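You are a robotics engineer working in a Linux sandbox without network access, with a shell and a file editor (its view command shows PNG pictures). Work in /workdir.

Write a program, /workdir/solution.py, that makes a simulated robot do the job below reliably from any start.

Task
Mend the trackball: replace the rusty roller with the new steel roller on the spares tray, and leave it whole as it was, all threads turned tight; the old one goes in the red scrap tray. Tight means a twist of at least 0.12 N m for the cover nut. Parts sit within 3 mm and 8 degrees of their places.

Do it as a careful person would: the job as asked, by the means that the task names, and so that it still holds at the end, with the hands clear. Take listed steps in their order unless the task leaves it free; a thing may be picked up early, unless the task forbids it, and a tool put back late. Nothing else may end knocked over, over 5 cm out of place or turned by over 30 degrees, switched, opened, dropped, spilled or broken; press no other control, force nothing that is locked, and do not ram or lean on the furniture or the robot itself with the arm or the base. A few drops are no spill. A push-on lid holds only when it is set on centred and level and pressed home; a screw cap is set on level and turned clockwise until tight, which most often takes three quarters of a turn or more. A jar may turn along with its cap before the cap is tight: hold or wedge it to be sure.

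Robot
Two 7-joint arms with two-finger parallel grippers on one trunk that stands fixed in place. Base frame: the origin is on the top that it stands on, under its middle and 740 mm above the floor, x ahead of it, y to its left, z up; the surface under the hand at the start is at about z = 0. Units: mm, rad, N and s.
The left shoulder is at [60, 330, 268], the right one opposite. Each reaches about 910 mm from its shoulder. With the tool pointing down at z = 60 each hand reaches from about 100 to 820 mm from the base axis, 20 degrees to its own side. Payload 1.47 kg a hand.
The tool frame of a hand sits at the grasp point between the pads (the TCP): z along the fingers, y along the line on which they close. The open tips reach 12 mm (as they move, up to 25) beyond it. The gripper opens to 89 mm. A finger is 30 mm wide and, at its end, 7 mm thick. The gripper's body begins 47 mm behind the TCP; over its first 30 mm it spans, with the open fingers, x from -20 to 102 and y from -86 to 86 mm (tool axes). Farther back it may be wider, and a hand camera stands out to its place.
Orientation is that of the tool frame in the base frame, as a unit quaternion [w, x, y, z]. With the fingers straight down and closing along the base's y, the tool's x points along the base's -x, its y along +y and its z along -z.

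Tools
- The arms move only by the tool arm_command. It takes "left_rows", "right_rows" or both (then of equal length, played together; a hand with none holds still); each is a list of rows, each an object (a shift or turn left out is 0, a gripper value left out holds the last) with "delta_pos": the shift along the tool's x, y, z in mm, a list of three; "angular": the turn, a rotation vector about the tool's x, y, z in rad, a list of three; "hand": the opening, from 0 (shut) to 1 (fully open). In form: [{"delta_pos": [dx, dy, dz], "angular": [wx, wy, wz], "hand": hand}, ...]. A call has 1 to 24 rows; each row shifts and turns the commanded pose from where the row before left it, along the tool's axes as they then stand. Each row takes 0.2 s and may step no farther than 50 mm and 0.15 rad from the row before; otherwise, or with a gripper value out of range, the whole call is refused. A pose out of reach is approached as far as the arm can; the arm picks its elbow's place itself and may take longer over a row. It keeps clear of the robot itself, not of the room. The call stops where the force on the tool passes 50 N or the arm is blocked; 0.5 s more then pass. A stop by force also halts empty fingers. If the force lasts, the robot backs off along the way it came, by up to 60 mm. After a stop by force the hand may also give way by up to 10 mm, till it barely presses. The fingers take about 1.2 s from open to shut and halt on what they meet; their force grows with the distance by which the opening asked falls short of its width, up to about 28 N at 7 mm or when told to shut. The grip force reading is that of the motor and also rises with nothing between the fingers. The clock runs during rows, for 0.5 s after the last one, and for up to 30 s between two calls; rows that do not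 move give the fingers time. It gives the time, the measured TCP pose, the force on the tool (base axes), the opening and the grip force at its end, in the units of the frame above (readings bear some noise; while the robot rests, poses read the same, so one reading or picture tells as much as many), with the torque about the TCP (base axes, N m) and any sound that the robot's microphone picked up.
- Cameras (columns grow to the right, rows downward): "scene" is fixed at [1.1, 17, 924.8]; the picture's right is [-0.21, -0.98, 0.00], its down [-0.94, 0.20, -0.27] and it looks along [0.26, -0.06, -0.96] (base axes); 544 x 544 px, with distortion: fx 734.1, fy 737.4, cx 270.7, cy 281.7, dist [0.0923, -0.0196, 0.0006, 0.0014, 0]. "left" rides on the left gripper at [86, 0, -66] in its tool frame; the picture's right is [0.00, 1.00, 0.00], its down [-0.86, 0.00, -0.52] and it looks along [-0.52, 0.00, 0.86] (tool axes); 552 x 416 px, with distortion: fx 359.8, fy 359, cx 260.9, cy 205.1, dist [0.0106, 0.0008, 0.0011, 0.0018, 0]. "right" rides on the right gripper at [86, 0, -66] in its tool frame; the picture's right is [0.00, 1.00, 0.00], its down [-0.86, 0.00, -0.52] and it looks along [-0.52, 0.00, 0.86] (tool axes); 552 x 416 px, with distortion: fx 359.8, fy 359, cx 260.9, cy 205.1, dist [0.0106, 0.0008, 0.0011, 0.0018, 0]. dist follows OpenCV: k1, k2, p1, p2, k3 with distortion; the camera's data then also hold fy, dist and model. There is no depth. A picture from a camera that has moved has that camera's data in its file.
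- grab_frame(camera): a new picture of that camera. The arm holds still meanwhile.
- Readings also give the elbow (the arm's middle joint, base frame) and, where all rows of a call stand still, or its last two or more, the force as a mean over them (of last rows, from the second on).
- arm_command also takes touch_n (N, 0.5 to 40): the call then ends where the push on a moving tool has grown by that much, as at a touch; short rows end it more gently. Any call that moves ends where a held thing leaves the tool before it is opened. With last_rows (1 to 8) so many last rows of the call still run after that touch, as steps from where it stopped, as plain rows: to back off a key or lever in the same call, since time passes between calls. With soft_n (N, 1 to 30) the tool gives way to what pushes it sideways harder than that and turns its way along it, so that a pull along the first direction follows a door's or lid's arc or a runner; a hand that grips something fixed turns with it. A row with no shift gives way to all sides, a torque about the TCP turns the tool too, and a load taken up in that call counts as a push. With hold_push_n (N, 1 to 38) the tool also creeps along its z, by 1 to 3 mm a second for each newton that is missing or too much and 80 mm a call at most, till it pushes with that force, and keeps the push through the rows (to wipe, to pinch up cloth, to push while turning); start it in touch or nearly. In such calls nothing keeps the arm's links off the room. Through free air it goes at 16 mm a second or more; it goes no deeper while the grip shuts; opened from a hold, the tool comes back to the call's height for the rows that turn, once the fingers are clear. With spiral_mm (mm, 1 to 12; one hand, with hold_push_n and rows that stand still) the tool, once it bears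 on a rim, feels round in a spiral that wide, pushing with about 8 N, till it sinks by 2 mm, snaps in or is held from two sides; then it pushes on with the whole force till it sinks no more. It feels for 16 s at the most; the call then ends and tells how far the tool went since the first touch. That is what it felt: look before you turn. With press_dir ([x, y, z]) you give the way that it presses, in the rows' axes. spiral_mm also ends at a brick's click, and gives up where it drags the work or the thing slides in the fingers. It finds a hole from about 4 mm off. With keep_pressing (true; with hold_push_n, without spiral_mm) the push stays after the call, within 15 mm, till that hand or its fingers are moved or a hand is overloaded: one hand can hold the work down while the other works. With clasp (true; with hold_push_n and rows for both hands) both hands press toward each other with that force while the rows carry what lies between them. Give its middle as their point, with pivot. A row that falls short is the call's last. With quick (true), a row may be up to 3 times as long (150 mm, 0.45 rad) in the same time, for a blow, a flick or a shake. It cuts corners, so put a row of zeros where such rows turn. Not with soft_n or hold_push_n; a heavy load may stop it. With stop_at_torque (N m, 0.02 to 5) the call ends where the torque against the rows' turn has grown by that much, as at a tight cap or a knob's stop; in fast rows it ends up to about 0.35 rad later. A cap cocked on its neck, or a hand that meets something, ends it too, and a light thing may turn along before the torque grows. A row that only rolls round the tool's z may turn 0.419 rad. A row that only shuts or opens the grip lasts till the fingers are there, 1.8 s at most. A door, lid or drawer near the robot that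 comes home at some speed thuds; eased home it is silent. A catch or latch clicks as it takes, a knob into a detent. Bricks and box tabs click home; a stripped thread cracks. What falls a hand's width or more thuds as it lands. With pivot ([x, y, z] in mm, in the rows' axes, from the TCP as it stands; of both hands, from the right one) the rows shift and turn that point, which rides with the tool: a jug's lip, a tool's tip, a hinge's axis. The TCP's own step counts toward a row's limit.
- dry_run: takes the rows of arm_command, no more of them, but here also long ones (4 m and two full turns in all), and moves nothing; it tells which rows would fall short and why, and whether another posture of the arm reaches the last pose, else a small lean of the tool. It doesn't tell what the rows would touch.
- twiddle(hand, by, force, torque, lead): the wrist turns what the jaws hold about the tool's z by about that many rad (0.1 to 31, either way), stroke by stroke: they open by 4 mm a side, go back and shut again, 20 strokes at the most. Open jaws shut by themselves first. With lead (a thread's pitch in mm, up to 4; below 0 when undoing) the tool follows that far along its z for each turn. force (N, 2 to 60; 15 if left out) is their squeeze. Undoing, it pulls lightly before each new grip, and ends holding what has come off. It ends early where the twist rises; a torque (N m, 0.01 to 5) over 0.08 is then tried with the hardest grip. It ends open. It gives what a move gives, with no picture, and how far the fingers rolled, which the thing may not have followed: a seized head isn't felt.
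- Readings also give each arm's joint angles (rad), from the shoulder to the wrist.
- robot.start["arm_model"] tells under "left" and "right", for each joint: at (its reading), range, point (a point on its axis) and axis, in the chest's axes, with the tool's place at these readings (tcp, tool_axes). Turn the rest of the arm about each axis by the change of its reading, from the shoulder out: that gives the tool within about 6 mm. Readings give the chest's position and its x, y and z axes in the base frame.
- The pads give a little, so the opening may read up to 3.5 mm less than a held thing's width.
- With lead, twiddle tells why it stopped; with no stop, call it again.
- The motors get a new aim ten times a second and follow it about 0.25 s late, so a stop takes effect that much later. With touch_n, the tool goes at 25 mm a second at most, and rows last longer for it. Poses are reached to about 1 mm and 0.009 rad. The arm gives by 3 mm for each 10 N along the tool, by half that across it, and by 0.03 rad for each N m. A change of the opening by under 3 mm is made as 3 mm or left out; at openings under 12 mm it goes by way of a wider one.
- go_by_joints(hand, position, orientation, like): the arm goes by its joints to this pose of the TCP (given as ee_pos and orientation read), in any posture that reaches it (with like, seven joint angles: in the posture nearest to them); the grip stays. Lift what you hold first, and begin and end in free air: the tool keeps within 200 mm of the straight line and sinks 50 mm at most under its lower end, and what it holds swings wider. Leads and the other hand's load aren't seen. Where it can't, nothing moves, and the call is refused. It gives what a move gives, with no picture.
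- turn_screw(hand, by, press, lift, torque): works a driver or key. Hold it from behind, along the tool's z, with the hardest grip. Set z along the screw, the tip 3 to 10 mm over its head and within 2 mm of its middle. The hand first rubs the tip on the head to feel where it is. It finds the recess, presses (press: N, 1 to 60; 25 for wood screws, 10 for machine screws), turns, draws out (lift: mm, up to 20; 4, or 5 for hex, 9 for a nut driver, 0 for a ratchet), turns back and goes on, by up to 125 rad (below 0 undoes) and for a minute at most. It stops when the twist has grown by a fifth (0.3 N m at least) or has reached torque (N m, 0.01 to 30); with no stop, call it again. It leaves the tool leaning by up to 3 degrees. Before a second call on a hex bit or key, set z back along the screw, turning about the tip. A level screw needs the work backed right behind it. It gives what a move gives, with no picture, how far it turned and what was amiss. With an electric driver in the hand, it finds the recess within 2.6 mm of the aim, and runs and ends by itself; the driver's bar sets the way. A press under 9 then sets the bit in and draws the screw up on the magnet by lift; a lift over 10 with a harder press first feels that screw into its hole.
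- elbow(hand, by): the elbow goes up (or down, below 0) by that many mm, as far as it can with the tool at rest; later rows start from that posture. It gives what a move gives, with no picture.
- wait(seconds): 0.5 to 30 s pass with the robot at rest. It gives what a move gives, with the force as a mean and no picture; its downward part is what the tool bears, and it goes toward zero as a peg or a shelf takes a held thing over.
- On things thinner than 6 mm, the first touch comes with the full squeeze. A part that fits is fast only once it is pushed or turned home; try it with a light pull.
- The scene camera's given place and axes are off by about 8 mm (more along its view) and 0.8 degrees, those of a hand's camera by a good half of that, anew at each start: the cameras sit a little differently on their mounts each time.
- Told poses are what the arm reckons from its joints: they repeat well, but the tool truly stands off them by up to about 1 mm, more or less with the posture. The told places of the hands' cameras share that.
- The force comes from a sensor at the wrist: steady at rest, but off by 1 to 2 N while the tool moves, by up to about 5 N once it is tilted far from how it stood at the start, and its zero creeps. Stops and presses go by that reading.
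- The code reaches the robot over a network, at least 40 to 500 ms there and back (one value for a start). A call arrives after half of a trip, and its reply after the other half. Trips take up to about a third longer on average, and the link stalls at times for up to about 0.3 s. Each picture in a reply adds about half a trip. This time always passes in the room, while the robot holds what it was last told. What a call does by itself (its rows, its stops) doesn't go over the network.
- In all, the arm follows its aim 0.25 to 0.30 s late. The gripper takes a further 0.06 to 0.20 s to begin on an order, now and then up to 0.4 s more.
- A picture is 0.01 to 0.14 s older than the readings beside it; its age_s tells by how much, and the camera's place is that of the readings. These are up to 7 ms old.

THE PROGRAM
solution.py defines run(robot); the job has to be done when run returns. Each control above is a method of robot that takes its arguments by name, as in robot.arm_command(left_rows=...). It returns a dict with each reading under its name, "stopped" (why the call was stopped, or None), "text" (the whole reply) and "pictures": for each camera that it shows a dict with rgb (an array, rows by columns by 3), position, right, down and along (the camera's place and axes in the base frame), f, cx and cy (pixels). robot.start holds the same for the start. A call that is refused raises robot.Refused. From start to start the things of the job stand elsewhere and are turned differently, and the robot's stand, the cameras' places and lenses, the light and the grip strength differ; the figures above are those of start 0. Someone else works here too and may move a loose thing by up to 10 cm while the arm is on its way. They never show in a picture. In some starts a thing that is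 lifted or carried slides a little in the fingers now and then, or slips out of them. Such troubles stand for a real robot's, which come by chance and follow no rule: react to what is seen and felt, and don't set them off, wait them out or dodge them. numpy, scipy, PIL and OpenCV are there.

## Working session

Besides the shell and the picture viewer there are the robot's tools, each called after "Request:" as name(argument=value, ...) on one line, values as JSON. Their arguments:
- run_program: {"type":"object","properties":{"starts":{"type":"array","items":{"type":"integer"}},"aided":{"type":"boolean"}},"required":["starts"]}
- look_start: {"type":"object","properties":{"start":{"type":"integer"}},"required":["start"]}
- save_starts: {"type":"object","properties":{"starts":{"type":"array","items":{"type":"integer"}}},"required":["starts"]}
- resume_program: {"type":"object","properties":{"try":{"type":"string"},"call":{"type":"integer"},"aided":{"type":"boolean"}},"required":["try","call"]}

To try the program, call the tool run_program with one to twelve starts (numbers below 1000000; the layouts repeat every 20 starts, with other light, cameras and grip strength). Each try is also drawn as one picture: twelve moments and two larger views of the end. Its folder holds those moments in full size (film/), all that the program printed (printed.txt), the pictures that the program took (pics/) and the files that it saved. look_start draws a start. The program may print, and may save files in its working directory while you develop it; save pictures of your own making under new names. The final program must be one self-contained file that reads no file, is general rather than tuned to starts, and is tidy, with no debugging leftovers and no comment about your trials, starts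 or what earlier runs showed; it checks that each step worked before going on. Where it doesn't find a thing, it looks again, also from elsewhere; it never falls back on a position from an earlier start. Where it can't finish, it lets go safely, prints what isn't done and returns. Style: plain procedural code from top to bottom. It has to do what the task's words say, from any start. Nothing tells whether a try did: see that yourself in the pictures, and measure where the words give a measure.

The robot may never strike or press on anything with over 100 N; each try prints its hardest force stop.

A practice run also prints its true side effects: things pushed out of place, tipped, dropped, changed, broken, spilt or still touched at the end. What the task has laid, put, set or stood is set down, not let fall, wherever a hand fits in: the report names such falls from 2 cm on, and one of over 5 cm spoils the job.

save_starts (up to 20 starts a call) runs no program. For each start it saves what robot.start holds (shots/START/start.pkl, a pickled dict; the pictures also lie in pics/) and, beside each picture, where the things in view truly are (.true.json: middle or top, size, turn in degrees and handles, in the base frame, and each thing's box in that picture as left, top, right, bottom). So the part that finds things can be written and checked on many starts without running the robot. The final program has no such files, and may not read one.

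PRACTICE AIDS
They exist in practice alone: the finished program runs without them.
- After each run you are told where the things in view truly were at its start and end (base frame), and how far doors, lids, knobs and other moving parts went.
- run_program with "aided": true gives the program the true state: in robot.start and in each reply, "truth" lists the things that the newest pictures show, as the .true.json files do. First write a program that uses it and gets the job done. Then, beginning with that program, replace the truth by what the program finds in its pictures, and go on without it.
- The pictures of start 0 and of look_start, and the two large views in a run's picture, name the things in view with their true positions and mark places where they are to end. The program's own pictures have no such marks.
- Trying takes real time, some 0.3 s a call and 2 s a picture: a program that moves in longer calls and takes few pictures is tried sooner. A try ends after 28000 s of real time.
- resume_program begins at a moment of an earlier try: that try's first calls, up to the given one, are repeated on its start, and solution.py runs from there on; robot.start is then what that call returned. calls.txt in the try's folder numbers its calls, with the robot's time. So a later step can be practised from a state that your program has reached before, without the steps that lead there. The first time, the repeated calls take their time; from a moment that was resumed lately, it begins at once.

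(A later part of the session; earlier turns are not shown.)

Request:
run_program(starts=[20,23,24,25,29,30,32,33,34,35,36,39], aided=true)

```text
start 20: the program ran to its end; ended at 1176 s after 629 calls; force stops 0; side effects: none; picture: runs/028_start20/film.png
truly, at the start (base frame, mm): trackball case middle [248.0, -97.0, 22.0], turned -106.0 degrees; steel roller middle [100.0, -177.0, 8.0], turned 139.0 degrees; ball middle [248.0, -97.0, 41.0], turned -106.0 degrees; trackball cover middle [248.0, -97.0, 46.0], turned -106.0 degrees; cover nut middle [266.0, -32.0, 44.0], turned -106.0 degrees; cover nut middle [230.0, -163.0, 44.0], turned -106.0 degrees; red scrap tray top [323.0, 87.0, 4.0], turned 86.0 degrees; leaflet middle [506.0, -133.0, 133.0], turned -84.0 degrees; spares tray middle [224.0, -320.0, 8.0], turned -84.0 degrees; scrap tray middle [323.0, 87.0, 12.0], turned -94.0 degrees
truly, at the end (base frame, mm): trackball case middle [248.0, -100.0, 22.0], turned -106.0 degrees; ball middle [248.0, -100.0, 41.0], turned -105.0 degrees; trackball cover middle [249.0, -99.0, 46.0], turned -106.0 degrees; cover nut middle [266.0, -34.0, 44.0], turned -150.0 degrees; cover nut middle [230.0, -165.0, 44.0], turned -22.0 degrees; rusty roller middle [324.0, 87.0, 12.0], turned 117.0 degrees; red scrap tray top [323.0, 87.0, 4.0], turned 86.0 degrees; scrap tray middle [323.0, 87.0, 12.0], turned -94.0 degrees; leaflet middle [506.0, -133.0, 133.0], turned -84.0 degrees; spares tray middle [224.0, -320.0, 8.0], turned -84.0 degrees
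The trackball is mended.

start 23: the program ran to its end; ended at 1013 s after 618 calls; force stops 0; side effects: none; picture: runs/028_start23/film.png
truly, at the start (base frame, mm): trackball case middle [285.0, -74.0, 22.0], turned -78.0 degrees; steel roller middle [116.0, -243.0, 8.0], turned -18.0 degrees; ball middle [285.0, -74.0, 41.0], turned -78.0 degrees; trackball cover middle [285.0, -74.0, 46.0], turned -78.0 degrees; cover nut middle [271.0, -7.0, 44.0], turned -78.0 degrees; cover nut middle [299.0, -141.0, 44.0], turned -78.0 degrees; red scrap tray top [312.0, 167.0, 4.0], turned 86.0 degrees; leaflet middle [514.0, -33.0, 133.0], turned -91.0 degrees; scrap tray middle [312.0, 167.0, 12.0], turned -94.0 degrees; spares tray middle [253.0, -307.0, 8.0], turned -70.0 degrees
truly, at the end (base frame, mm): trackball case middle [283.0, -76.0, 22.0], turned -77.0 degrees; ball middle [283.0, -76.0, 41.0], turned -78.0 degrees; trackball cover middle [283.0, -75.0, 46.0], turned -77.0 degrees; cover nut middle [268.0, -10.0, 44.0], turned 159.0 degrees; cover nut middle [298.0, -142.0, 44.0], turned 149.0 degrees; rusty roller middle [312.0, 167.0, 12.0], turned 117.0 degrees; red scrap tray top [312.0, 167.0, 4.0], turned 86.0 degrees; scrap tray middle [312.0, 167.0, 12.0], turned -94.0 degrees; leaflet middle [514.0, -33.0, 133.0], turned -91.0 degrees; spares tray middle [253.0, -307.0, 8.0], turned -70.0 degrees
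The trackball is mended.

start 24: the program ran to its end; ended at 869 s after 579 calls; force stops 0; side effects: none; picture: runs/028_start24/film.png
truly, at the start (base frame, mm): trackball case middle [171.0, -20.0, 22.0], turned -89.0 degrees; steel roller middle [306.0, 24.0, 8.0], turned -8.0 degrees; ball middle [171.0, -20.0, 41.0], turned -89.0 degrees; trackball cover middle [171.0, -20.0, 46.0], turned -89.0 degrees; cover nut middle [170.0, 48.0, 44.0], turned -89.0 degrees; cover nut middle [172.0, -88.0, 44.0], turned -89.0 degrees; red scrap tray top [347.0, 129.0, 4.0], turned 120.0 degrees; scrap tray middle [347.0, 129.0, 12.0], turned -60.0 degrees; leaflet middle [553.0, -59.0, 133.0], turned -94.0 degrees; spares tray middle [239.0, -323.0, 8.0], turned -91.0 degrees
truly, at the end (base frame, mm): trackball case middle [171.0, -21.0, 22.0], turned -89.0 degrees; ball middle [171.0, -21.0, 41.0], turned -89.0 degrees; trackball cover middle [171.0, -20.0, 46.0], turned -89.0 degrees; cover nut middle [170.0, 47.0, 44.0], turned 132.0 degrees; cover nut middle [171.0, -89.0, 44.0], turned 23.0 degrees; rusty roller middle [348.0, 129.0, 12.0], turned -60.0 degrees; red scrap tray top [347.0, 129.0, 4.0], turned 120.0 degrees; scrap tray middle [347.0, 129.0, 12.0], turned -60.0 degrees; leaflet middle [553.0, -59.0, 133.0], turned -94.0 degrees; spares tray middle [239.0, -323.0, 8.0], turned -91.0 degrees
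The trackball is mended.

start 25: the program ran to its end; ended at 1139 s after 634 calls; force stops 0; side effects: none; picture: runs/028_start25/film.png
truly, at the start (base frame, mm): trackball case middle [314.0, -99.0, 22.0], turned -124.0 degrees; steel roller middle [342.0, -307.0, 15.0], turned 39.0 degrees; ball middle [314.0, -99.0, 41.0], turned -124.0 degrees; trackball cover middle [314.0, -99.0, 46.0], turned -124.0 degrees; cover nut middle [352.0, -43.0, 44.0], turned -124.0 degrees; cover nut middle [275.0, -155.0, 44.0], turned -124.0 degrees; red scrap tray top [373.0, 94.0, 4.0], turned 73.0 degrees; scrap tray middle [373.0, 94.0, 12.0], turned -107.0 degrees; leaflet middle [559.0, -95.0, 133.0], turned -91.0 degrees; spares tray middle [272.0, -339.0, 8.0], turned -93.0 degrees
truly, at the end (base frame, mm): trackball case middle [312.0, -101.0, 22.0], turned -125.0 degrees; ball middle [312.0, -101.0, 41.0], turned -125.0 degrees; trackball cover middle [313.0, -100.0, 46.0], turned -125.0 degrees; cover nut middle [351.0, -45.0, 44.0], turned -40.0 degrees; cover nut middle [272.0, -156.0, 44.0], turned 85.0 degrees; rusty roller middle [372.0, 92.0, 12.0], turned 104.0 degrees; red scrap tray top [373.0, 94.0, 4.0], turned 73.0 degrees; scrap tray middle [373.0, 94.0, 12.0], turned -107.0 degrees; leaflet middle [559.0, -95.0, 133.0], turned -91.0 degrees; spares tray middle [273.0, -339.0, 8.0], turned -93.0 degrees
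The trackball is mended.

start 29: the program ran to its end; ended at 1116 s after 601 calls; force stops 0; side effects: none; picture: runs/028_start29/film.png
truly, at the start (base frame, mm): trackball case middle [168.0, -48.0, 22.0], turned -112.0 degrees; steel roller middle [304.0, -277.0, 17.0], turned -157.0 degrees; ball middle [168.0, -48.0, 41.0], turned -112.0 degrees; trackball cover middle [168.0, -48.0, 46.0], turned -112.0 degrees; cover nut middle [194.0, 15.0, 44.0], turned -112.0 degrees; cover nut middle [143.0, -111.0, 44.0], turned -112.0 degrees; red scrap tray top [354.0, 62.0, 4.0], turned 72.0 degrees; leaflet middle [564.0, -106.0, 133.0], turned -92.0 degrees; scrap tray middle [354.0, 62.0, 12.0], turned -108.0 degrees; spares tray middle [258.0, -312.0, 8.0], turned -75.0 degrees
truly, at the end (base frame, mm): trackball case middle [168.0, -51.0, 22.0], turned -112.0 degrees; ball middle [168.0, -51.0, 41.0], turned -111.0 degrees; trackball cover middle [168.0, -52.0, 46.0], turned -112.0 degrees; cover nut middle [193.0, 12.0, 44.0], turned 127.0 degrees; cover nut middle [143.0, -114.0, 44.0], turned 112.0 degrees; rusty roller middle [353.0, 63.0, 12.0], turned 103.0 degrees; red scrap tray top [354.0, 62.0, 4.0], turned 72.0 degrees; scrap tray middle [354.0, 62.0, 12.0], turned -108.0 degrees; spares tray middle [258.0, -312.0, 8.0], turned -75.0 degrees; leaflet middle [564.0, -106.0, 133.0], turned -92.0 degrees
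The trackball is mended.

start 30: the program ran to its end; ended at 1105 s after 598 calls; force stops 0; side effects: none; picture: runs/028_start30/film.png
truly, at the start (base frame, mm): trackball case middle [307.0, -36.0, 22.0], turned -102.0 degrees; steel roller middle [159.0, -108.0, 8.0], turned 71.0 degrees; ball middle [307.0, -36.0, 41.0], turned -102.0 degrees; trackball cover middle [307.0, -36.0, 46.0], turned -102.0 degrees; cover nut middle [320.0, 30.0, 44.0], turned -102.0 degrees; cover nut middle [293.0, -103.0, 44.0], turned -102.0 degrees; red scrap tray top [394.0, 163.0, 4.0], turned 88.0 degrees; scrap tray middle [394.0, 163.0, 12.0], turned -92.0 degrees; leaflet middle [565.0, -41.0, 133.0], turned -88.0 degrees; spares tray middle [296.0, -284.0, 8.0], turned -108.0 degrees
truly, at the end (base frame, mm): trackball case middle [305.0, -39.0, 22.0], turned -102.0 degrees; ball middle [305.0, -39.0, 41.0], turned -103.0 degrees; trackball cover middle [305.0, -39.0, 46.0], turned -102.0 degrees; cover nut middle [320.0, 27.0, 44.0], turned 57.0 degrees; cover nut middle [291.0, -106.0, 44.0], turned 109.0 degrees; rusty roller middle [394.0, 166.0, 12.0], turned 88.0 degrees; red scrap tray top [394.0, 163.0, 4.0], turned 88.0 degrees; scrap tray middle [394.0, 163.0, 12.0], turned -92.0 degrees; leaflet middle [565.0, -41.0, 133.0], turned -88.0 degrees; spares tray middle [296.0, -284.0, 8.0], turned -108.0 degrees
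The trackball is mended.

start 32: the program ran to its end; ended at 1000 s after 651 calls; force stops 0; side effects: none; picture: runs/028_start32/film.png
truly, at the start (base frame, mm): trackball case middle [188.0, 103.0, 22.0], turned -134.0 degrees; steel roller middle [243.0, -69.0, 8.0], turned -11.0 degrees; ball middle [188.0, 103.0, 41.0], turned -134.0 degrees; trackball cover middle [188.0, 103.0, 46.0], turned -134.0 degrees; cover nut middle [235.0, 152.0, 44.0], turned -134.0 degrees; cover nut middle [140.0, 54.0, 44.0], turned -134.0 degrees; red scrap tray top [365.0, 181.0, 4.0], turned 89.0 degrees; leaflet middle [535.0, 9.0, 133.0], turned -89.0 degrees; scrap tray middle [365.0, 181.0, 12.0], turned -91.0 degrees; spares tray middle [252.0, -280.0, 8.0], turned -84.0 degrees
truly, at the end (base frame, mm): trackball case middle [187.0, 102.0, 22.0], turned -134.0 degrees; ball middle [187.0, 102.0, 41.0], turned -132.0 degrees; trackball cover middle [187.0, 103.0, 46.0], turned -134.0 degrees; cover nut middle [235.0, 151.0, 44.0], turned -2.0 degrees; cover nut middle [140.0, 53.0, 44.0], turned -15.0 degrees; rusty roller middle [365.0, 181.0, 12.0], turned 120.0 degrees; red scrap tray top [365.0, 181.0, 4.0], turned 89.0 degrees; scrap tray middle [365.0, 181.0, 12.0], turned -91.0 degrees; leaflet middle [535.0, 9.0, 133.0], turned -89.0 degrees; spares tray middle [252.0, -280.0, 8.0], turned -84.0 degrees
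The trackball is mended.

start 33: the program ran to its end; ended at 1003 s after 657 calls; force stops 0; side effects: none; picture: runs/028_start33/film.png
truly, at the start (base frame, mm): trackball case middle [213.0, -139.0, 22.0], turned -71.0 degrees; steel roller middle [53.0, -205.0, 8.0], turned -135.0 degrees; ball middle [213.0, -139.0, 41.0], turned -71.0 degrees; trackball cover middle [213.0, -139.0, 46.0], turned -71.0 degrees; cover nut middle [191.0, -75.0, 44.0], turned -71.0 degrees; cover nut middle [235.0, -204.0, 44.0], turned -71.0 degrees; red scrap tray top [259.0, 112.0, 4.0], turned 95.0 degrees; leaflet middle [456.0, -132.0, 133.0], turned -93.0 degrees; spares tray middle [192.0, -361.0, 8.0], turned -89.0 degrees; scrap tray middle [259.0, 112.0, 12.0], turned -85.0 degrees
truly, at the end (base frame, mm): trackball case middle [212.0, -142.0, 22.0], turned -71.0 degrees; ball middle [212.0, -142.0, 41.0], turned -72.0 degrees; trackball cover middle [212.0, -142.0, 46.0], turned -72.0 degrees; cover nut middle [191.0, -78.0, 44.0], turned 172.0 degrees; cover nut middle [234.0, -207.0, 44.0], turned -49.0 degrees; rusty roller middle [259.0, 112.0, 12.0], turned 124.0 degrees; red scrap tray top [259.0, 112.0, 4.0], turned 95.0 degrees; scrap tray middle [259.0, 112.0, 12.0], turned -85.0 degrees; leaflet middle [456.0, -132.0, 133.0], turned -93.0 degrees; spares tray middle [192.0, -361.0, 8.0], turned -89.0 degrees
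The trackball is mended.

start 34: the program ran to its end; ended at 1274 s after 679 calls; force stops 0; side effects: none; picture: runs/028_start34/film.png
truly, at the start (base frame, mm): trackball case middle [156.0, -109.0, 22.0], turned -60.0 degrees; steel roller middle [331.0, -125.0, 8.0], turned -10.0 degrees; ball middle [156.0, -109.0, 41.0], turned -60.0 degrees; trackball cover middle [156.0, -109.0, 46.0], turned -60.0 degrees; cover nut middle [122.0, -50.0, 44.0], turned -60.0 degrees; cover nut middle [190.0, -167.0, 44.0], turned -60.0 degrees; red scrap tray top [343.0, 73.0, 4.0], turned 76.0 degrees; leaflet middle [535.0, -152.0, 133.0], turned -92.0 degrees; spares tray middle [295.0, -365.0, 8.0], turned -94.0 degrees; scrap tray middle [343.0, 73.0, 12.0], turned -104.0 degrees
truly, at the end (base frame, mm): trackball case middle [156.0, -109.0, 22.0], turned -61.0 degrees; ball middle [156.0, -109.0, 41.0], turned -61.0 degrees; trackball cover middle [156.0, -109.0, 46.0], turned -61.0 degrees; cover nut middle [123.0, -49.0, 44.0], turned 25.0 degrees; cover nut middle [189.0, -168.0, 44.0], turned -76.0 degrees; rusty roller middle [343.0, 72.0, 12.0], turned 106.0 degrees; red scrap tray top [343.0, 73.0, 4.0], turned 76.0 degrees; scrap tray middle [343.0, 73.0, 12.0], turned -104.0 degrees; spares tray middle [295.0, -365.0, 8.0], turned -94.0 degrees; leaflet middle [535.0, -152.0, 133.0], turned -92.0 degrees
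The trackball is mended.

start 35: the program ran to its end; ended at 1094 s after 652 calls; force stops 0; side effects: none; picture: runs/028_start35/film.png
truly, at the start (base frame, mm): trackball case middle [212.0, -104.0, 22.0], turned -137.0 degrees; steel roller middle [57.0, -187.0, 8.0], turned -54.0 degrees; ball middle [212.0, -104.0, 41.0], turned -137.0 degrees; trackball cover middle [212.0, -104.0, 46.0], turned -137.0 degrees; cover nut middle [261.0, -58.0, 44.0], turned -137.0 degrees; cover nut middle [162.0, -151.0, 44.0], turned -137.0 degrees; red scrap tray top [346.0, 125.0, 4.0], turned 90.0 degrees; leaflet middle [537.0, -119.0, 133.0], turned -92.0 degrees; spares tray middle [303.0, -367.0, 8.0], turned -80.0 degrees; scrap tray middle [346.0, 125.0, 12.0], turned -90.0 degrees
truly, at the end (base frame, mm): trackball case middle [212.0, -104.0, 22.0], turned -137.0 degrees; ball middle [212.0, -104.0, 41.0], turned -138.0 degrees; trackball cover middle [212.0, -105.0, 46.0], turned -137.0 degrees; cover nut middle [262.0, -58.0, 44.0], turned 112.0 degrees; cover nut middle [162.0, -150.0, 44.0], turned -118.0 degrees; rusty roller middle [346.0, 128.0, 12.0], turned 90.0 degrees; red scrap tray top [346.0, 125.0, 4.0], turned 90.0 degrees; leaflet middle [537.0, -119.0, 133.0], turned -92.0 degrees; scrap tray middle [346.0, 125.0, 12.0], turned -90.0 degrees; spares tray middle [303.0, -367.0, 8.0], turned -80.0 degrees
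The trackball is mended.

start 36: the program ran to its end; ended at 1010 s after 611 calls; force stops 0; side effects: none; picture: runs/028_start36/film.png
truly, at the start (base frame, mm): trackball case middle [302.0, -108.0, 22.0], turned -58.0 degrees; steel roller middle [424.0, -259.0, 8.0], turned 132.0 degrees; ball middle [302.0, -108.0, 41.0], turned -58.0 degrees; trackball cover middle [302.0, -108.0, 46.0], turned -58.0 degrees; cover nut middle [266.0, -51.0, 44.0], turned -58.0 degrees; cover nut middle [339.0, -166.0, 44.0], turned -58.0 degrees; red scrap tray top [348.0, 104.0, 4.0], turned 117.0 degrees; scrap tray middle [348.0, 104.0, 12.0], turned -63.0 degrees; leaflet middle [568.0, -144.0, 133.0], turned -87.0 degrees; spares tray middle [245.0, -370.0, 8.0], turned -83.0 degrees
truly, at the end (base frame, mm): trackball case middle [302.0, -109.0, 22.0], turned -59.0 degrees; steel roller middle [322.0, -97.0, 22.0], turned -59.0 degrees; ball middle [302.0, -109.0, 41.0], turned -59.0 degrees; trackball cover middle [302.0, -109.0, 46.0], turned -59.0 degrees; cover nut middle [266.0, -51.0, 44.0], turned 176.0 degrees; cover nut middle [337.0, -167.0, 44.0], turned 171.0 degrees; rusty roller middle [348.0, 103.0, 12.0], turned 117.0 degrees; red scrap tray top [348.0, 104.0, 4.0], turned 117.0 degrees; scrap tray middle [348.0, 104.0, 12.0], turned -63.0 degrees; leaflet middle [568.0, -144.0, 133.0], turned -87.0 degrees; spares tray middle [245.0, -370.0, 8.0], turned -83.0 degrees
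The trackball is mended.

start 39: the program ran to its end; ended at 958 s after 598 calls; force stops 0; side effects: none; picture: runs/028_start39/film.png
truly, at the start (base frame, mm): trackball case middle [219.0, -92.0, 22.0], turned -86.0 degrees; steel roller middle [173.0, -239.0, 8.0], turned -48.0 degrees; ball middle [219.0, -92.0, 41.0], turned -86.0 degrees; trackball cover middle [219.0, -92.0, 46.0], turned -86.0 degrees; cover nut middle [215.0, -24.0, 44.0], turned -86.0 degrees; cover nut middle [224.0, -160.0, 44.0], turned -86.0 degrees; red scrap tray top [357.0, 51.0, 4.0], turned 88.0 degrees; leaflet middle [552.0, -84.0, 133.0], turned -87.0 degrees; scrap tray middle [357.0, 51.0, 12.0], turned -92.0 degrees; spares tray middle [278.0, -365.0, 8.0], turned -91.0 degrees
truly, at the end (base frame, mm): trackball case middle [219.0, -98.0, 22.0], turned -86.0 degrees; ball middle [219.0, -98.0, 41.0], turned -86.0 degrees; trackball cover middle [219.0, -99.0, 46.0], turned -86.0 degrees; cover nut middle [215.0, -30.0, 44.0], turned 139.0 degrees; cover nut middle [223.0, -166.0, 44.0], turned -86.0 degrees; rusty roller middle [357.0, 49.0, 12.0], turned -92.0 degrees; red scrap tray top [357.0, 51.0, 4.0], turned 88.0 degrees; scrap tray middle [357.0, 51.0, 12.0], turned -92.0 degrees; leaflet middle [552.0, -84.0, 133.0], turned -87.0 degrees; spares tray middle [278.0, -365.0, 8.0], turned -91.0 degrees
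The trackball is mended.
```

```bash
cd /workdir; ls; ls src; wc -l src/*; ls runs 2>/dev/null | tail -5; cat build.sh
```

```text
build.sh
dev
old
pics
runs
shots
solution.py
src
src_v1
src_v2
start0
a_head.py
b_geom.py
c_things.py
d_move.py
e_see.py
f_find.py
g_handle.py
h_task.py
   50 src/a_head.py
   59 src/b_geom.py
  109 src/c_things.py
  167 src/d_move.py
  103 src/e_see.py
  176 src/f_find.py
  254 src/g_handle.py
  336 src/h_task.py
 1254 total
028_start33
028_start34
028_start35
028_start36
028_start39
#!/bin/bash
cd /workdir; cat src/[a-h]_*.py > solution.py
[ "$1" = final ] || cat dev/trace.py >> solution.py
python -c "import solution" && wc -l solution.py
```

```bash
cd /workdir; cat src/a_head.py src/b_geom.py src/c_things.py
```

```text
"""Mend the trackball with the right arm: open it, swap the rusty roller, close it again.

A pose is [x, y, z, yaw, pitch, roll] in the base frame (mm, degrees). The hand's pose is that of
its TCP with x toward its camera and z back up the tool, so an upright hand has no pitch or roll.
Things are found by fitting their outlines to the pictures of the hand's camera.
"""
from types import SimpleNamespace

import cv2
import numpy as np
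from scipy.optimize import least_squares
from scipy.spatial.transform import Rotation

FLIP = np.array([1.0, -1.0, -1.0])  # hand axes <-> tool axes
TIP = 24.4  # from the TCP to the shut fingertips
SHOULDER = np.array([60.0, -330.0, 268.0])
HOME, HOME_JOINTS = [320, -110, 380, 40], [0.7, -0.4, 0, 2.0, 0, 1.5, 0]
MIDDLE = np.array([270.0, -70.0])  # well clear of the mast and of both arms' feet
CELL = 2  # of the chart of the mat
CHART = np.moveaxis(np.mgrid[0:560:CELL, -480:340:CELL, 0:1][..., 0], 0, -1).astype(float)
SWEEPS = ([[330, y, 320, 0, -20] for y in (130, -70, -270)],
          [[250, -400, 320, -30, -10], [330, -200, 320, 60, 0], [200, -170, 320, 70, -10],
           [250, 20, 320, 110, -20], [300, 200, 320, 60, -20], [330, 0, 320, -60, 0]])

THREAD_PITCH = 1.0
TIGHT = 0.12  # N m
SHAFT = 12  # a smaller gap means that the jaws are between a roller's flanges
TRIES = 6

MAT_RGB = np.array([0.79, 1.19, 1.02])
# Hues as (red share, blue share, tolerance).
GREEN, BOARD, RED = np.array([[0.255, 0.34, 0.05], [0.26, 0.31, 0.06], [0.58, 0.21, 0.17]])
YELLOW, RUST, STEEL = np.array([[0.47, 0.15, 0.1], [0.47, 0.22, 0.09], [0.325, 0.34, 0.045]])
CREAM, ANY = np.array([[0.34, 0.31, 0.05], [0.33, 0.33, 9.0]])

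job = SimpleNamespace()


class Thing(SimpleNamespace):
    __eq__, __ne__ = object.__eq__, object.__ne__


class Trouble(Exception):
    """A step did not work out; it is tried again after a new look."""


class OutOfReach(Trouble):
    """The arm has no way to a place."""


# ---------------------------------------------------------------- poses

def pose(*values):
    flat = np.hstack(values).astype(float)
    return np.pad(flat, (0, 6 - len(flat)))


def axes(poses):
    return Rotation.from_euler('ZYX', poses[..., 3:], degrees=True).as_matrix()


def pose_of(position, matrix):
    return pose(position, Rotation.from_matrix(matrix).as_euler('ZYX', degrees=True))


def compose(a, b):
    return pose_of(a[:3] + axes(a) @ b[:3], axes(a) @ axes(b))


def invert(a):
    return pose_of(-axes(a).T @ a[:3], axes(a).T)


def placed(poses, points):
    """Points of a body in the base frame, for one pose or for many."""
    return poses[..., None, :3] + points @ np.swapaxes(axes(poses), -1, -2)


def raised(a, by):
    return a + pose(0, 0, by)


def toward(degrees):
    angle = np.radians(degrees)
    return np.stack([np.cos(angle), np.sin(angle), 0 * angle], -1)


def wrap(degrees, period=360):
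    return (degrees + period / 2) % period - period / 2


def bearing(a):
    return np.degrees(np.arctan2(a[..., 1] - SHOULDER[1], a[..., 0] - SHOULDER[0]))


def distance(a, b):
    return np.hypot(a[..., 0] - b[..., 0], a[..., 1] - b[..., 1])


def grid(*ranges):
    """Every combination of the values in the ranges, as rows."""
    return np.reshape(np.meshgrid(*ranges, indexing='ij'), (len(ranges), -1)).T.astype(float)


def spread_out(spots, yaws):
    """Level poses with each of the yaws at each of the spots."""
    return np.column_stack([spots.repeat(len(yaws), 0), np.tile(grid(yaws, 0, 0), (len(spots), 1))])


# ---------------------------------------------------------------- the things
# A shape is a table of outline points: place, tangent, facing, hue within, and bulge. A point
# with a bulge stands for the silhouette of a round body of that radius. It is in sight when its
# facing is turned to the camera.

def outline(places, tangents, hue, facing=np.zeros(3), bulge=0.0):
    count = len(places)
    columns = [np.broadcast_to(c, (count, 3)) for c in (places, tangents, facing, hue)]
    return np.float32(np.column_stack(columns + [np.full(count, bulge)]))


def circle(centre, radius, hue, count=16):
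    angles = np.arange(count) * 360 / count
    return outline(centre + radius * toward(angles), toward(angles + 90), hue, [0, 0, 1])


def rectangle(centre, length, width, hue, corner=2.0, count=8):
    sides = []
    for angle, out, half in ((0, length, width), (90, width, length),
                             (180, length, width), (270, width, length)):
        along = np.linspace(-1, 1, count)[:, None] * (half / 2 - corner) * toward(angle + 90)
        sides.append(outline(centre + out / 2 * toward(angle) + along, toward(angle + 90), hue))
    return np.vstack(sides)


def sides(xs, radius, hue):
    """The two edges of a cylinder along x."""
    return np.vstack([outline(np.outer(xs, [1, 0, 0]), [way, 0, 0], hue, bulge=radius) for way in (-1, 1)])


def ring(x, radius, face=0):
    """A circle round x: a rim that shows from the side, or one on the face toward +x or -x."""
    spokes = toward(np.arange(12) * 30.0)[:, [2, 0, 1]]
    facing = [face, 0, 0] if face else spokes
    return outline(radius * spokes + [x, 0, 0], np.cross([1, 0, 0], spokes), ANY, facing)


def dumbbell(hue):
    """A roller along x: its shaft, its flanges and their faces."""
    return np.vstack([sides(np.linspace(-12, 12, 7), 4.6, hue), sides([-20, -17.5, 17.5, 20], 7.6, hue),
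                      *(ring(x, 7.7) for x in (-21.6, -15.5, 15.5, 21.6)), ring(-22, 6.4, -1), ring(22, 6.4, 1)])


def open_case(side):
    """The case's rim, and the two circuit boards on one side of its floor."""
    rim = [rectangle([0, 0, 34], 170, 120, CREAM, 12), rectangle([0, 0, 34], 164, 114, ANY, 12)]
    return np.vstack(rim + [rectangle([x, 34 * side, 8.5], 22, 28, BOARD, count=5) for x in (-58, 58)])


def form(shape, least, period, half, rest, top, handle=None, fallen=False):
    """One way in which a thing may lie.

    least: the lowest match at which it counts as seen; period: the yaw after which it looks the
    same (0 if round); half: half its footprint; rest: its z on the mat; top, handle: the heights
    of its top and of its grip over that z.
    """
    underside = grid(*(np.linspace(-h, h, int(h / 6) + 2) for h in half), -rest)
    return dict(shape=shape, least=least, period=period, half=np.array(half), rest=rest, top=top,
                handle=handle, fallen=fallen, underside=underside)


def make(name, usual, opening=None, widths=None, forms=({},)):
    """A thing of the job; opening and widths are the jaws' gap before and in the grip."""
    return Thing(name=name, opening=opening, widths=widths, forms=forms, **usual)


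DOTS = grid((-64, 64), (-43, 43), 39)
STUDS = [pose(x, 0, 44) for x in (-68, 68)]
BALL_SEAT = pose(0, 0, 41)
SEATS = [pose(23 * toward(yaw + 90)[:2], 22, yaw) for yaw in (0, 120, 240)]

NUT_FACE = np.vstack([circle([0, 0, 6], 9, STEEL, 24), circle([0, 0, 6], 3, ANY, 12)])
NUT_SIDE = np.vstack([sides(np.linspace(-2, 5, 5), 9.4, STEEL), sides([-5, -4], 6.2, STEEL),
                      ring(6, 9.4), ring(-3, 9.4), ring(-6, 6.2), ring(6, 3, 1), ring(-6, 3, -1)])
STANDING = form(NUT_FACE, 0.45, 0, (9, 9), 6, 6, 1.3)
ON_ITS_SIDE = form(NUT_SIDE, 0.3, 360, (6, 9), 9, 9, -1, fallen=True)
ON_ITS_HEAD = form(NUT_FACE, 0.4, 0, (9, 9), 2, 10, 4, fallen=True)
SPHERE = outline(np.zeros((32, 3)), toward(np.arange(32) * 11.25), YELLOW, bulge=25.1)

CASE = make('case', form(open_case(1), 0.33, 360, (85, 60), 0, 44))
TRAY = make('scrap tray', form(rectangle([0, 0, 24], 110, 90, RED, 10), 0.45, 180, (55, 45), 0, 24))
COVER = make('cover', form(np.vstack([circle(dot, 10, RED) for dot in DOTS]), 0.45, 180, (85, 60), -34, 38, 43),
             75, (53, 61))
BALL = make('ball', form(SPHERE, 0.4, 0, (25, 25), 25.5, 25.5, -5), 71, (46, 54))
NUTS = [make('nut', STANDING, 29, (16.5, 21.5), (STANDING, ON_ITS_SIDE)) for _ in STUDS]
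OLD = make('rusty roller', form(dumbbell(RUST), 0.25, 180, (22, 8), 8, 8, 0), 23, (7, 17.5))
NEW = make('steel roller', form(dumbbell(STEEL), 0.3, 180, (22, 8), 8, 8, 0), 23, (7, 17.5))
THINGS = [CASE, TRAY, COVER, BALL, *NUTS, OLD, NEW]


def note(thing, where):
    """Note where a thing is; what is on it has moved along with it."""
    for other in THINGS:
        if other.on is thing:
            note(other, compose(where, compose(invert(thing.pose), other.pose)))
    thing.pose, thing.sure = where, True


def skyline(points, but=None, margin=10):
    """The height of the known things at or near these points."""
    height = np.zeros(points.shape[:-1])
    for thing in THINGS:
        if thing.pose is not None and thing is not but and thing is not job.held:
            within = (points - thing.pose[:3]) @ axes(pose(0, 0, 0, thing.pose[3]))
            over = (np.abs(within[..., :2]) < thing.half + margin).all(-1)
            height = np.maximum(height, over * (thing.pose[2] + thing.top))
    return height
```

```bash
cd /workdir; cat src/d_move.py src/e_see.py
```

```text
# ---------------------------------------------------------------- moving

def hand():
    """The measured pose of the hand, with its yaw counted as the wrist is wound."""
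    w, x, y, z = job.now['right_orientation']
    now = pose_of(job.now['right_ee_pos'], Rotation.from_quat([x, y, z, w]).as_matrix() * FLIP)
    wound = bearing(now) - np.degrees(job.now['right_joint angles'][6])
    now[3] = wound + wrap(now[3] - wound)
    return now


def gap():
    return job.now['right_finger_gap']


def tip_reach():
    """How far the fingertips stand beyond the TCP at the present opening."""
    return np.interp(gap(), [27, 40, 61, 71, 89], [26, 25.1, 21.8, 19, 13])


def play(rows, **options):
    """Run rows and tell whether they were stopped."""
    for first in range(0, len(rows), 24):
        job.now = job.robot.arm_command(right_rows=rows[first:first + 24], **options)
        if job.now['stopped']:
            return True
    return False


def steps(path, step, turn):
    """Poses along a path, at most step mm and turn degrees apart."""
    poses = [path[0]]
    for a, b in zip(path, path[1:]):
        count = max(np.linalg.norm(b[:3] - a[:3]) / step, np.abs(b[3:] - a[3:]).sum() / turn)
        if count > 1e-6:
            poses.extend(np.linspace(a, b, int(np.ceil(count)) + 1)[1:])
    return np.array(poses)


def rows_along(path, step, turn=8.0):
    poses = steps(path, step, turn)
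    return [dict(delta_pos=(FLIP * (axes(a).T @ (b[:3] - a[:3]))).tolist(),
                 angular=(FLIP * Rotation.from_matrix(axes(a).T @ axes(b)).as_rotvec()).tolist())
            for a, b in zip(poses, poses[1:])]


def move(goal, step=20, **options):
    """Go straight to a pose near by."""
    now = hand()
    goal = pose(goal[:3], now[3] + wrap(goal[3] - now[3]), goal[4:])
    return play(rows_along([now, goal], step) or [{}], **options)


def jaws(opening):
    play([dict(hand=min(1.0, opening / 89))])


def hand_points():
    """Points on the outside of the fingers, the gripper, its camera, the wrist and the load."""
    half = gap() / 2
    fingers = [[x, side * (half + out), z] for x in (-15, 15) for side in (-1, 1)
               for out, z in ((7, -25), (16, 0), (32, 25))]
    body = [[x, side * (half + 42), z] for x in (-22, 30) for side in (-1, 1) for z in (47, 110)]
    camera = [[x, y, z] for x in (65, 104) for y in (-25, 25) for z in (47, 95)]
    wrist = [toward(a) * 55 + [0, 0, z] for a in np.arange(0, 360, 45) for z in (170, 250, 310)]
    load = placed(job.grasp, job.held.underside).tolist() if job.held else []
    return np.array(fingers + body + camera + wrist + load, float)


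def headroom(points):
    """The distance of points from the tall things: the leaflet, the mast and the arms' feet."""
    z = points[..., 2]
    edge, slant, middle = job.leaflet
    ahead = edge + slant * points[..., 1] + 0.36 * np.minimum(z, 265) - points[..., 0]
    ahead = np.maximum(ahead, np.abs(points[..., 1] - middle) - 240)
    mast = distance(points, np.zeros(2)) - np.where(z < 200, 62, 40)
    feet = np.hypot(points[..., 0] - SHOULDER[0], np.abs(points[..., 1]) + SHOULDER[1])
    feet = np.maximum(feet - np.where(z < 20, 66, 58), z - 340)
    return np.minimum(np.maximum(ahead, z - 265), np.minimum(mast, feet))


def wrist_room(poses):
    """How far the arm is from being folded shut at these poses (mm at the wrist)."""
    up = axes(poses)[..., 2]
    arm = poses[..., :3] + 247 * up - SHOULDER
    along = (arm * up).sum(-1)
    across = np.linalg.norm(arm - along[..., None] * up, axis=-1)
    return np.hypot(along, across - 76) - 140


def leeway_at(poses):
    """How far the arm is from its limits, and the hand and its load from tall things (mm or degrees)."""
    wound = np.abs(wrap(poses[..., 3] - bearing(poses)))
    return np.min([headroom(placed(poses, hand_points())).min(-1) - 6, wrist_room(poses),
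                   150 - wound, bearing(poses) + 45], axis=0)


def fits(poses):
    return leeway_at(poses) > 0


def clearance(poses):
    """How far the hand is above its travelling height; with a load that is kept low."""
    points = placed(poses, hand_points())
    return (points[..., 2] - np.maximum(skyline(points), 26 if job.held else 70)).min(-1) - 4


def hovering(goal):
    return raised(goal, max(0, 0.1 - clearance(goal)))


def route(goal):
    """The lowest clear path up, across and down to a goal, or None."""
    now = hand()
    goal = pose(goal[:3], bearing(goal) + wrap(goal[3] - bearing(goal)), goal[4:])
    least = min(0, leeway_at(now)) - 2
    for z in (*range(50, 140, 6), 200, 320):
        start, end = (raised(p, max(0, z - p[2])) for p in (hovering(now), goal))
        middle = pose(MIDDLE, max(start[2], end[2]))
        ways = ([], [pose(middle[:3], (start[3] + end[3]) / 2)],
                [pose(middle[:3], start[3]), pose(middle[:3], end[3])])
        for vias in ways if z > 125 else ways[:1]:
            across = steps([start, *vias, end], 8, 8)
            if leeway_at(across).min() > least and clearance(across).min() > 0:
                return [now, start, *vias, end, goal]
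    return None


def in_reach(path):
    return 'short' not in job.robot.dry_run(right_rows=rows_along(path, 400, 60) or [{}])['text']


def go_by_joints(side, goal, joints):
    x, y, z, w = Rotation.from_matrix(axes(goal) * FLIP).as_quat()
    job.now = job.robot.go_by_joints(hand=side, position=goal[:3].tolist(), orientation=[w, x, y, z], like=joints)


def park_arms():
    """Fold the left arm up out of the way and bring the right one over the work."""
    roll = float(np.copysign(2.5, job.now['left_joint angles'][6]))
    go_by_joints('left', pose(276, 330, 509, np.degrees(roll)), [0, -0.64, 0, 1.75, 0, 2.03, roll])
    go_by_joints('right', pose(HOME), HOME_JOINTS)


def unwind():
    """Bring the arm back to its usual posture, high over the work, if its shoulder has wound up."""
    if abs(job.now['right_joint angles'][2]) > 1.1:
        play(rows_along(route(pose(HOME)) or [hand()], 45))
        if hand()[2] > 250:
            go_by_joints('right', pose(HOME), HOME_JOINTS)


def travel(goals):
    """Go to hover over the first of the goals that can be reached, and return that goal."""
    if not job.held:
        unwind()
    for goal in goals:
        hover = hovering(goal)
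        path = route(hover) if fits(np.array([goal, hover])).all() else None
        if path and in_reach(path + [raised(path[-1], goal[2] - hover[2])]):
            step = 15 if job.held else 45
            if play(rows_along(path[:2], step) + [{}] + rows_along(path[1:], step) + [{}]):
                raise Trouble('the arm was stopped on its way')
            return goal
    raise OutOfReach('there is no way for the arm to get there')


# ---------------------------------------------------------------- seeing

def look():
    """A new picture, undistorted and smoothed, with where it was taken and what the hand hides."""
    shot = job.robot.grab_frame(camera='right')['pictures']['right']
    lens = np.array([[shot['f'], 0, shot['cx']], [0, shot['fy'], shot['cy']], [0, 0, 1]])
    turn = np.array([shot['right'], shot['down'], shot['along']]).T
    rgb = cv2.undistort(shot['rgb'].astype(np.float32) + 6, lens, np.array(shot['dist']))
    seen = cv2.erode((rgb.min(-1) > 5).astype(np.float32), np.ones((3, 3)))
    if job.mount is None:
        mat = rgb[rgb[..., 1] > 1.15 * rgb[..., 0]]
        job.balance = np.float32(MAT_RGB / np.median(mat / mat.mean(-1, keepdims=True), 0))
        job.mount = pose((shot['position'] - hand()[:3]) @ turn)
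    view = SimpleNamespace(rgb=np.dstack([cv2.GaussianBlur(rgb, (0, 0), 0.8) * job.balance, seen]),
                           lens=lens, anchor=pose_of(hand()[:3], turn), clear=seen.copy())
    finger = np.array([[x, gap() / 2 + out, z] for x in (-16, 16)
                       for out, z in ((0, -tip_reach()), (9, -tip_reach()), (0, 40), (26, 40))])
    bodies = [finger, finger * [1, -1, 1]]
    if job.held:
        top = job.held.underside * [1, 1, 0] + [0, 0, job.held.top]
        bodies.append(placed(job.grasp, np.vstack([job.held.underside, top])))
    for body in bodies:
        corners = np.int32(pixels(view, in_camera(view, placed(hand(), body))))
        cv2.fillConvexPoly(view.clear, cv2.convexHull(corners), 0)
    return view


def camera(view):
    return compose(view.anchor, job.mount)


def in_camera(view, points):
    return (points - camera(view)[:3]) @ axes(camera(view))


def pixels(view, points):
    return (points / np.maximum(points[..., 2:], 1)) @ view.lens[:2].T


def sample(image, places):
    return cv2.remap(image, np.float32(places), None, cv2.INTER_LINEAR)


def likeness(rgb, colour):
    """How near colours are to a hue, from 0 to 1; colour is (red share, blue share, tolerance)."""
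    share = rgb[..., [0, 2]] / (rgb[..., :3].sum(-1, keepdims=True) + 1)
    return 1 / (1 + (((share - colour[..., :2]) ** 2).sum(-1) / colour[..., 2] ** 2) ** 2)


def contrast(one, other):
    """The difference between colours, with less weight on mere brightness."""
    step = one[..., :3] - other[..., :3]
    step -= 0.6 * step.mean(-1, keepdims=True)
    return np.linalg.norm(step, axis=-1) / (one[..., 1] + other[..., 1] + 60)


def match(shape, views, poses, reach, masked=True, strict=False):
    """How well a shape's outline lies on edges in the views, from 0 to 1, for each pose.

    A strict match counts faint edges too, but only those that run along the outline.
    """
    total, counted = 0, 0
    for view in views:
        turn = np.float32(np.swapaxes(axes(poses), 1, 2) @ axes(camera(view)))
        places = np.float32(in_camera(view, poses[:, None, :3])) + shape[:, :3] @ turn
        outward = np.cross(places, shape[:, 3:6] @ turn)
        outward /= np.linalg.norm(outward, axis=-1, keepdims=True) + 1e-6
        away = np.linalg.norm(places, axis=-1, keepdims=True)
        bulge = shape[:, 12:] * (1 + (shape[:, 12:] / away) ** 2 / 2)
        across = np.maximum(reach, away / view.lens[0, 0])
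        inner, outer = (pixels(view, places + outward * (bulge + side * across)) for side in (-1, 1))
        within, without = sample(view.rgb, inner), sample(view.rgb, outer)
        facing = (places * (shape[:, 6:9] @ turn)).sum(-1) <= 0
        sighted = within[..., 3] * without[..., 3] * facing
        if masked:
            sighted *= sample(view.clear, outer)
        edge = contrast(within, without)
        worth = edge / (edge + 0.08)
        if strict:
            along = (outer - inner)[..., ::-1] * [1, -1]
            skew = contrast(*(sample(view.rgb, (inner + outer + side * along) / 2) for side in (-1, 1)))
            worth = (edge - skew) / (edge + skew + 0.02)
        total += (worth * sighted * (0.25 + 0.75 * likeness(within, shape[:, 9:12]))).sum(1)
        counted += (0.7 * sighted + 0.3 * facing).sum(1)
    return total / (counted + 1e-6)


def settle(shape, views, start, spread, masked=True):
    """The best pose of a shape within about spread of a start (in its own axes), and its match."""
    chance = np.random.default_rng(0)
    scale = np.diag(pose(spread) + 1e-3)
    scale[:3, :3] = scale[:3, :3] @ axes(start).T
    mean, scatter = np.zeros(6), np.eye(6)
    for reach in np.geomspace(np.clip(spread[0] / 2, 1, 4), 0.15, 14):
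        tries = chance.multivariate_normal(mean, scatter, 400)
        worth = match(shape, views, start + tries @ scale, reach, masked)
        best = tries[np.argsort(0.002 * (tries ** 2).sum(1) - worth)[:40]]
        scatter = 0.3 * scatter + 0.7 * (best - mean).T @ (best - mean) / 40
        mean = best.mean(0)
    found = start + mean @ scale
    return found, match(shape, views, found[None], 0.7, masked, strict=True)[0]
```

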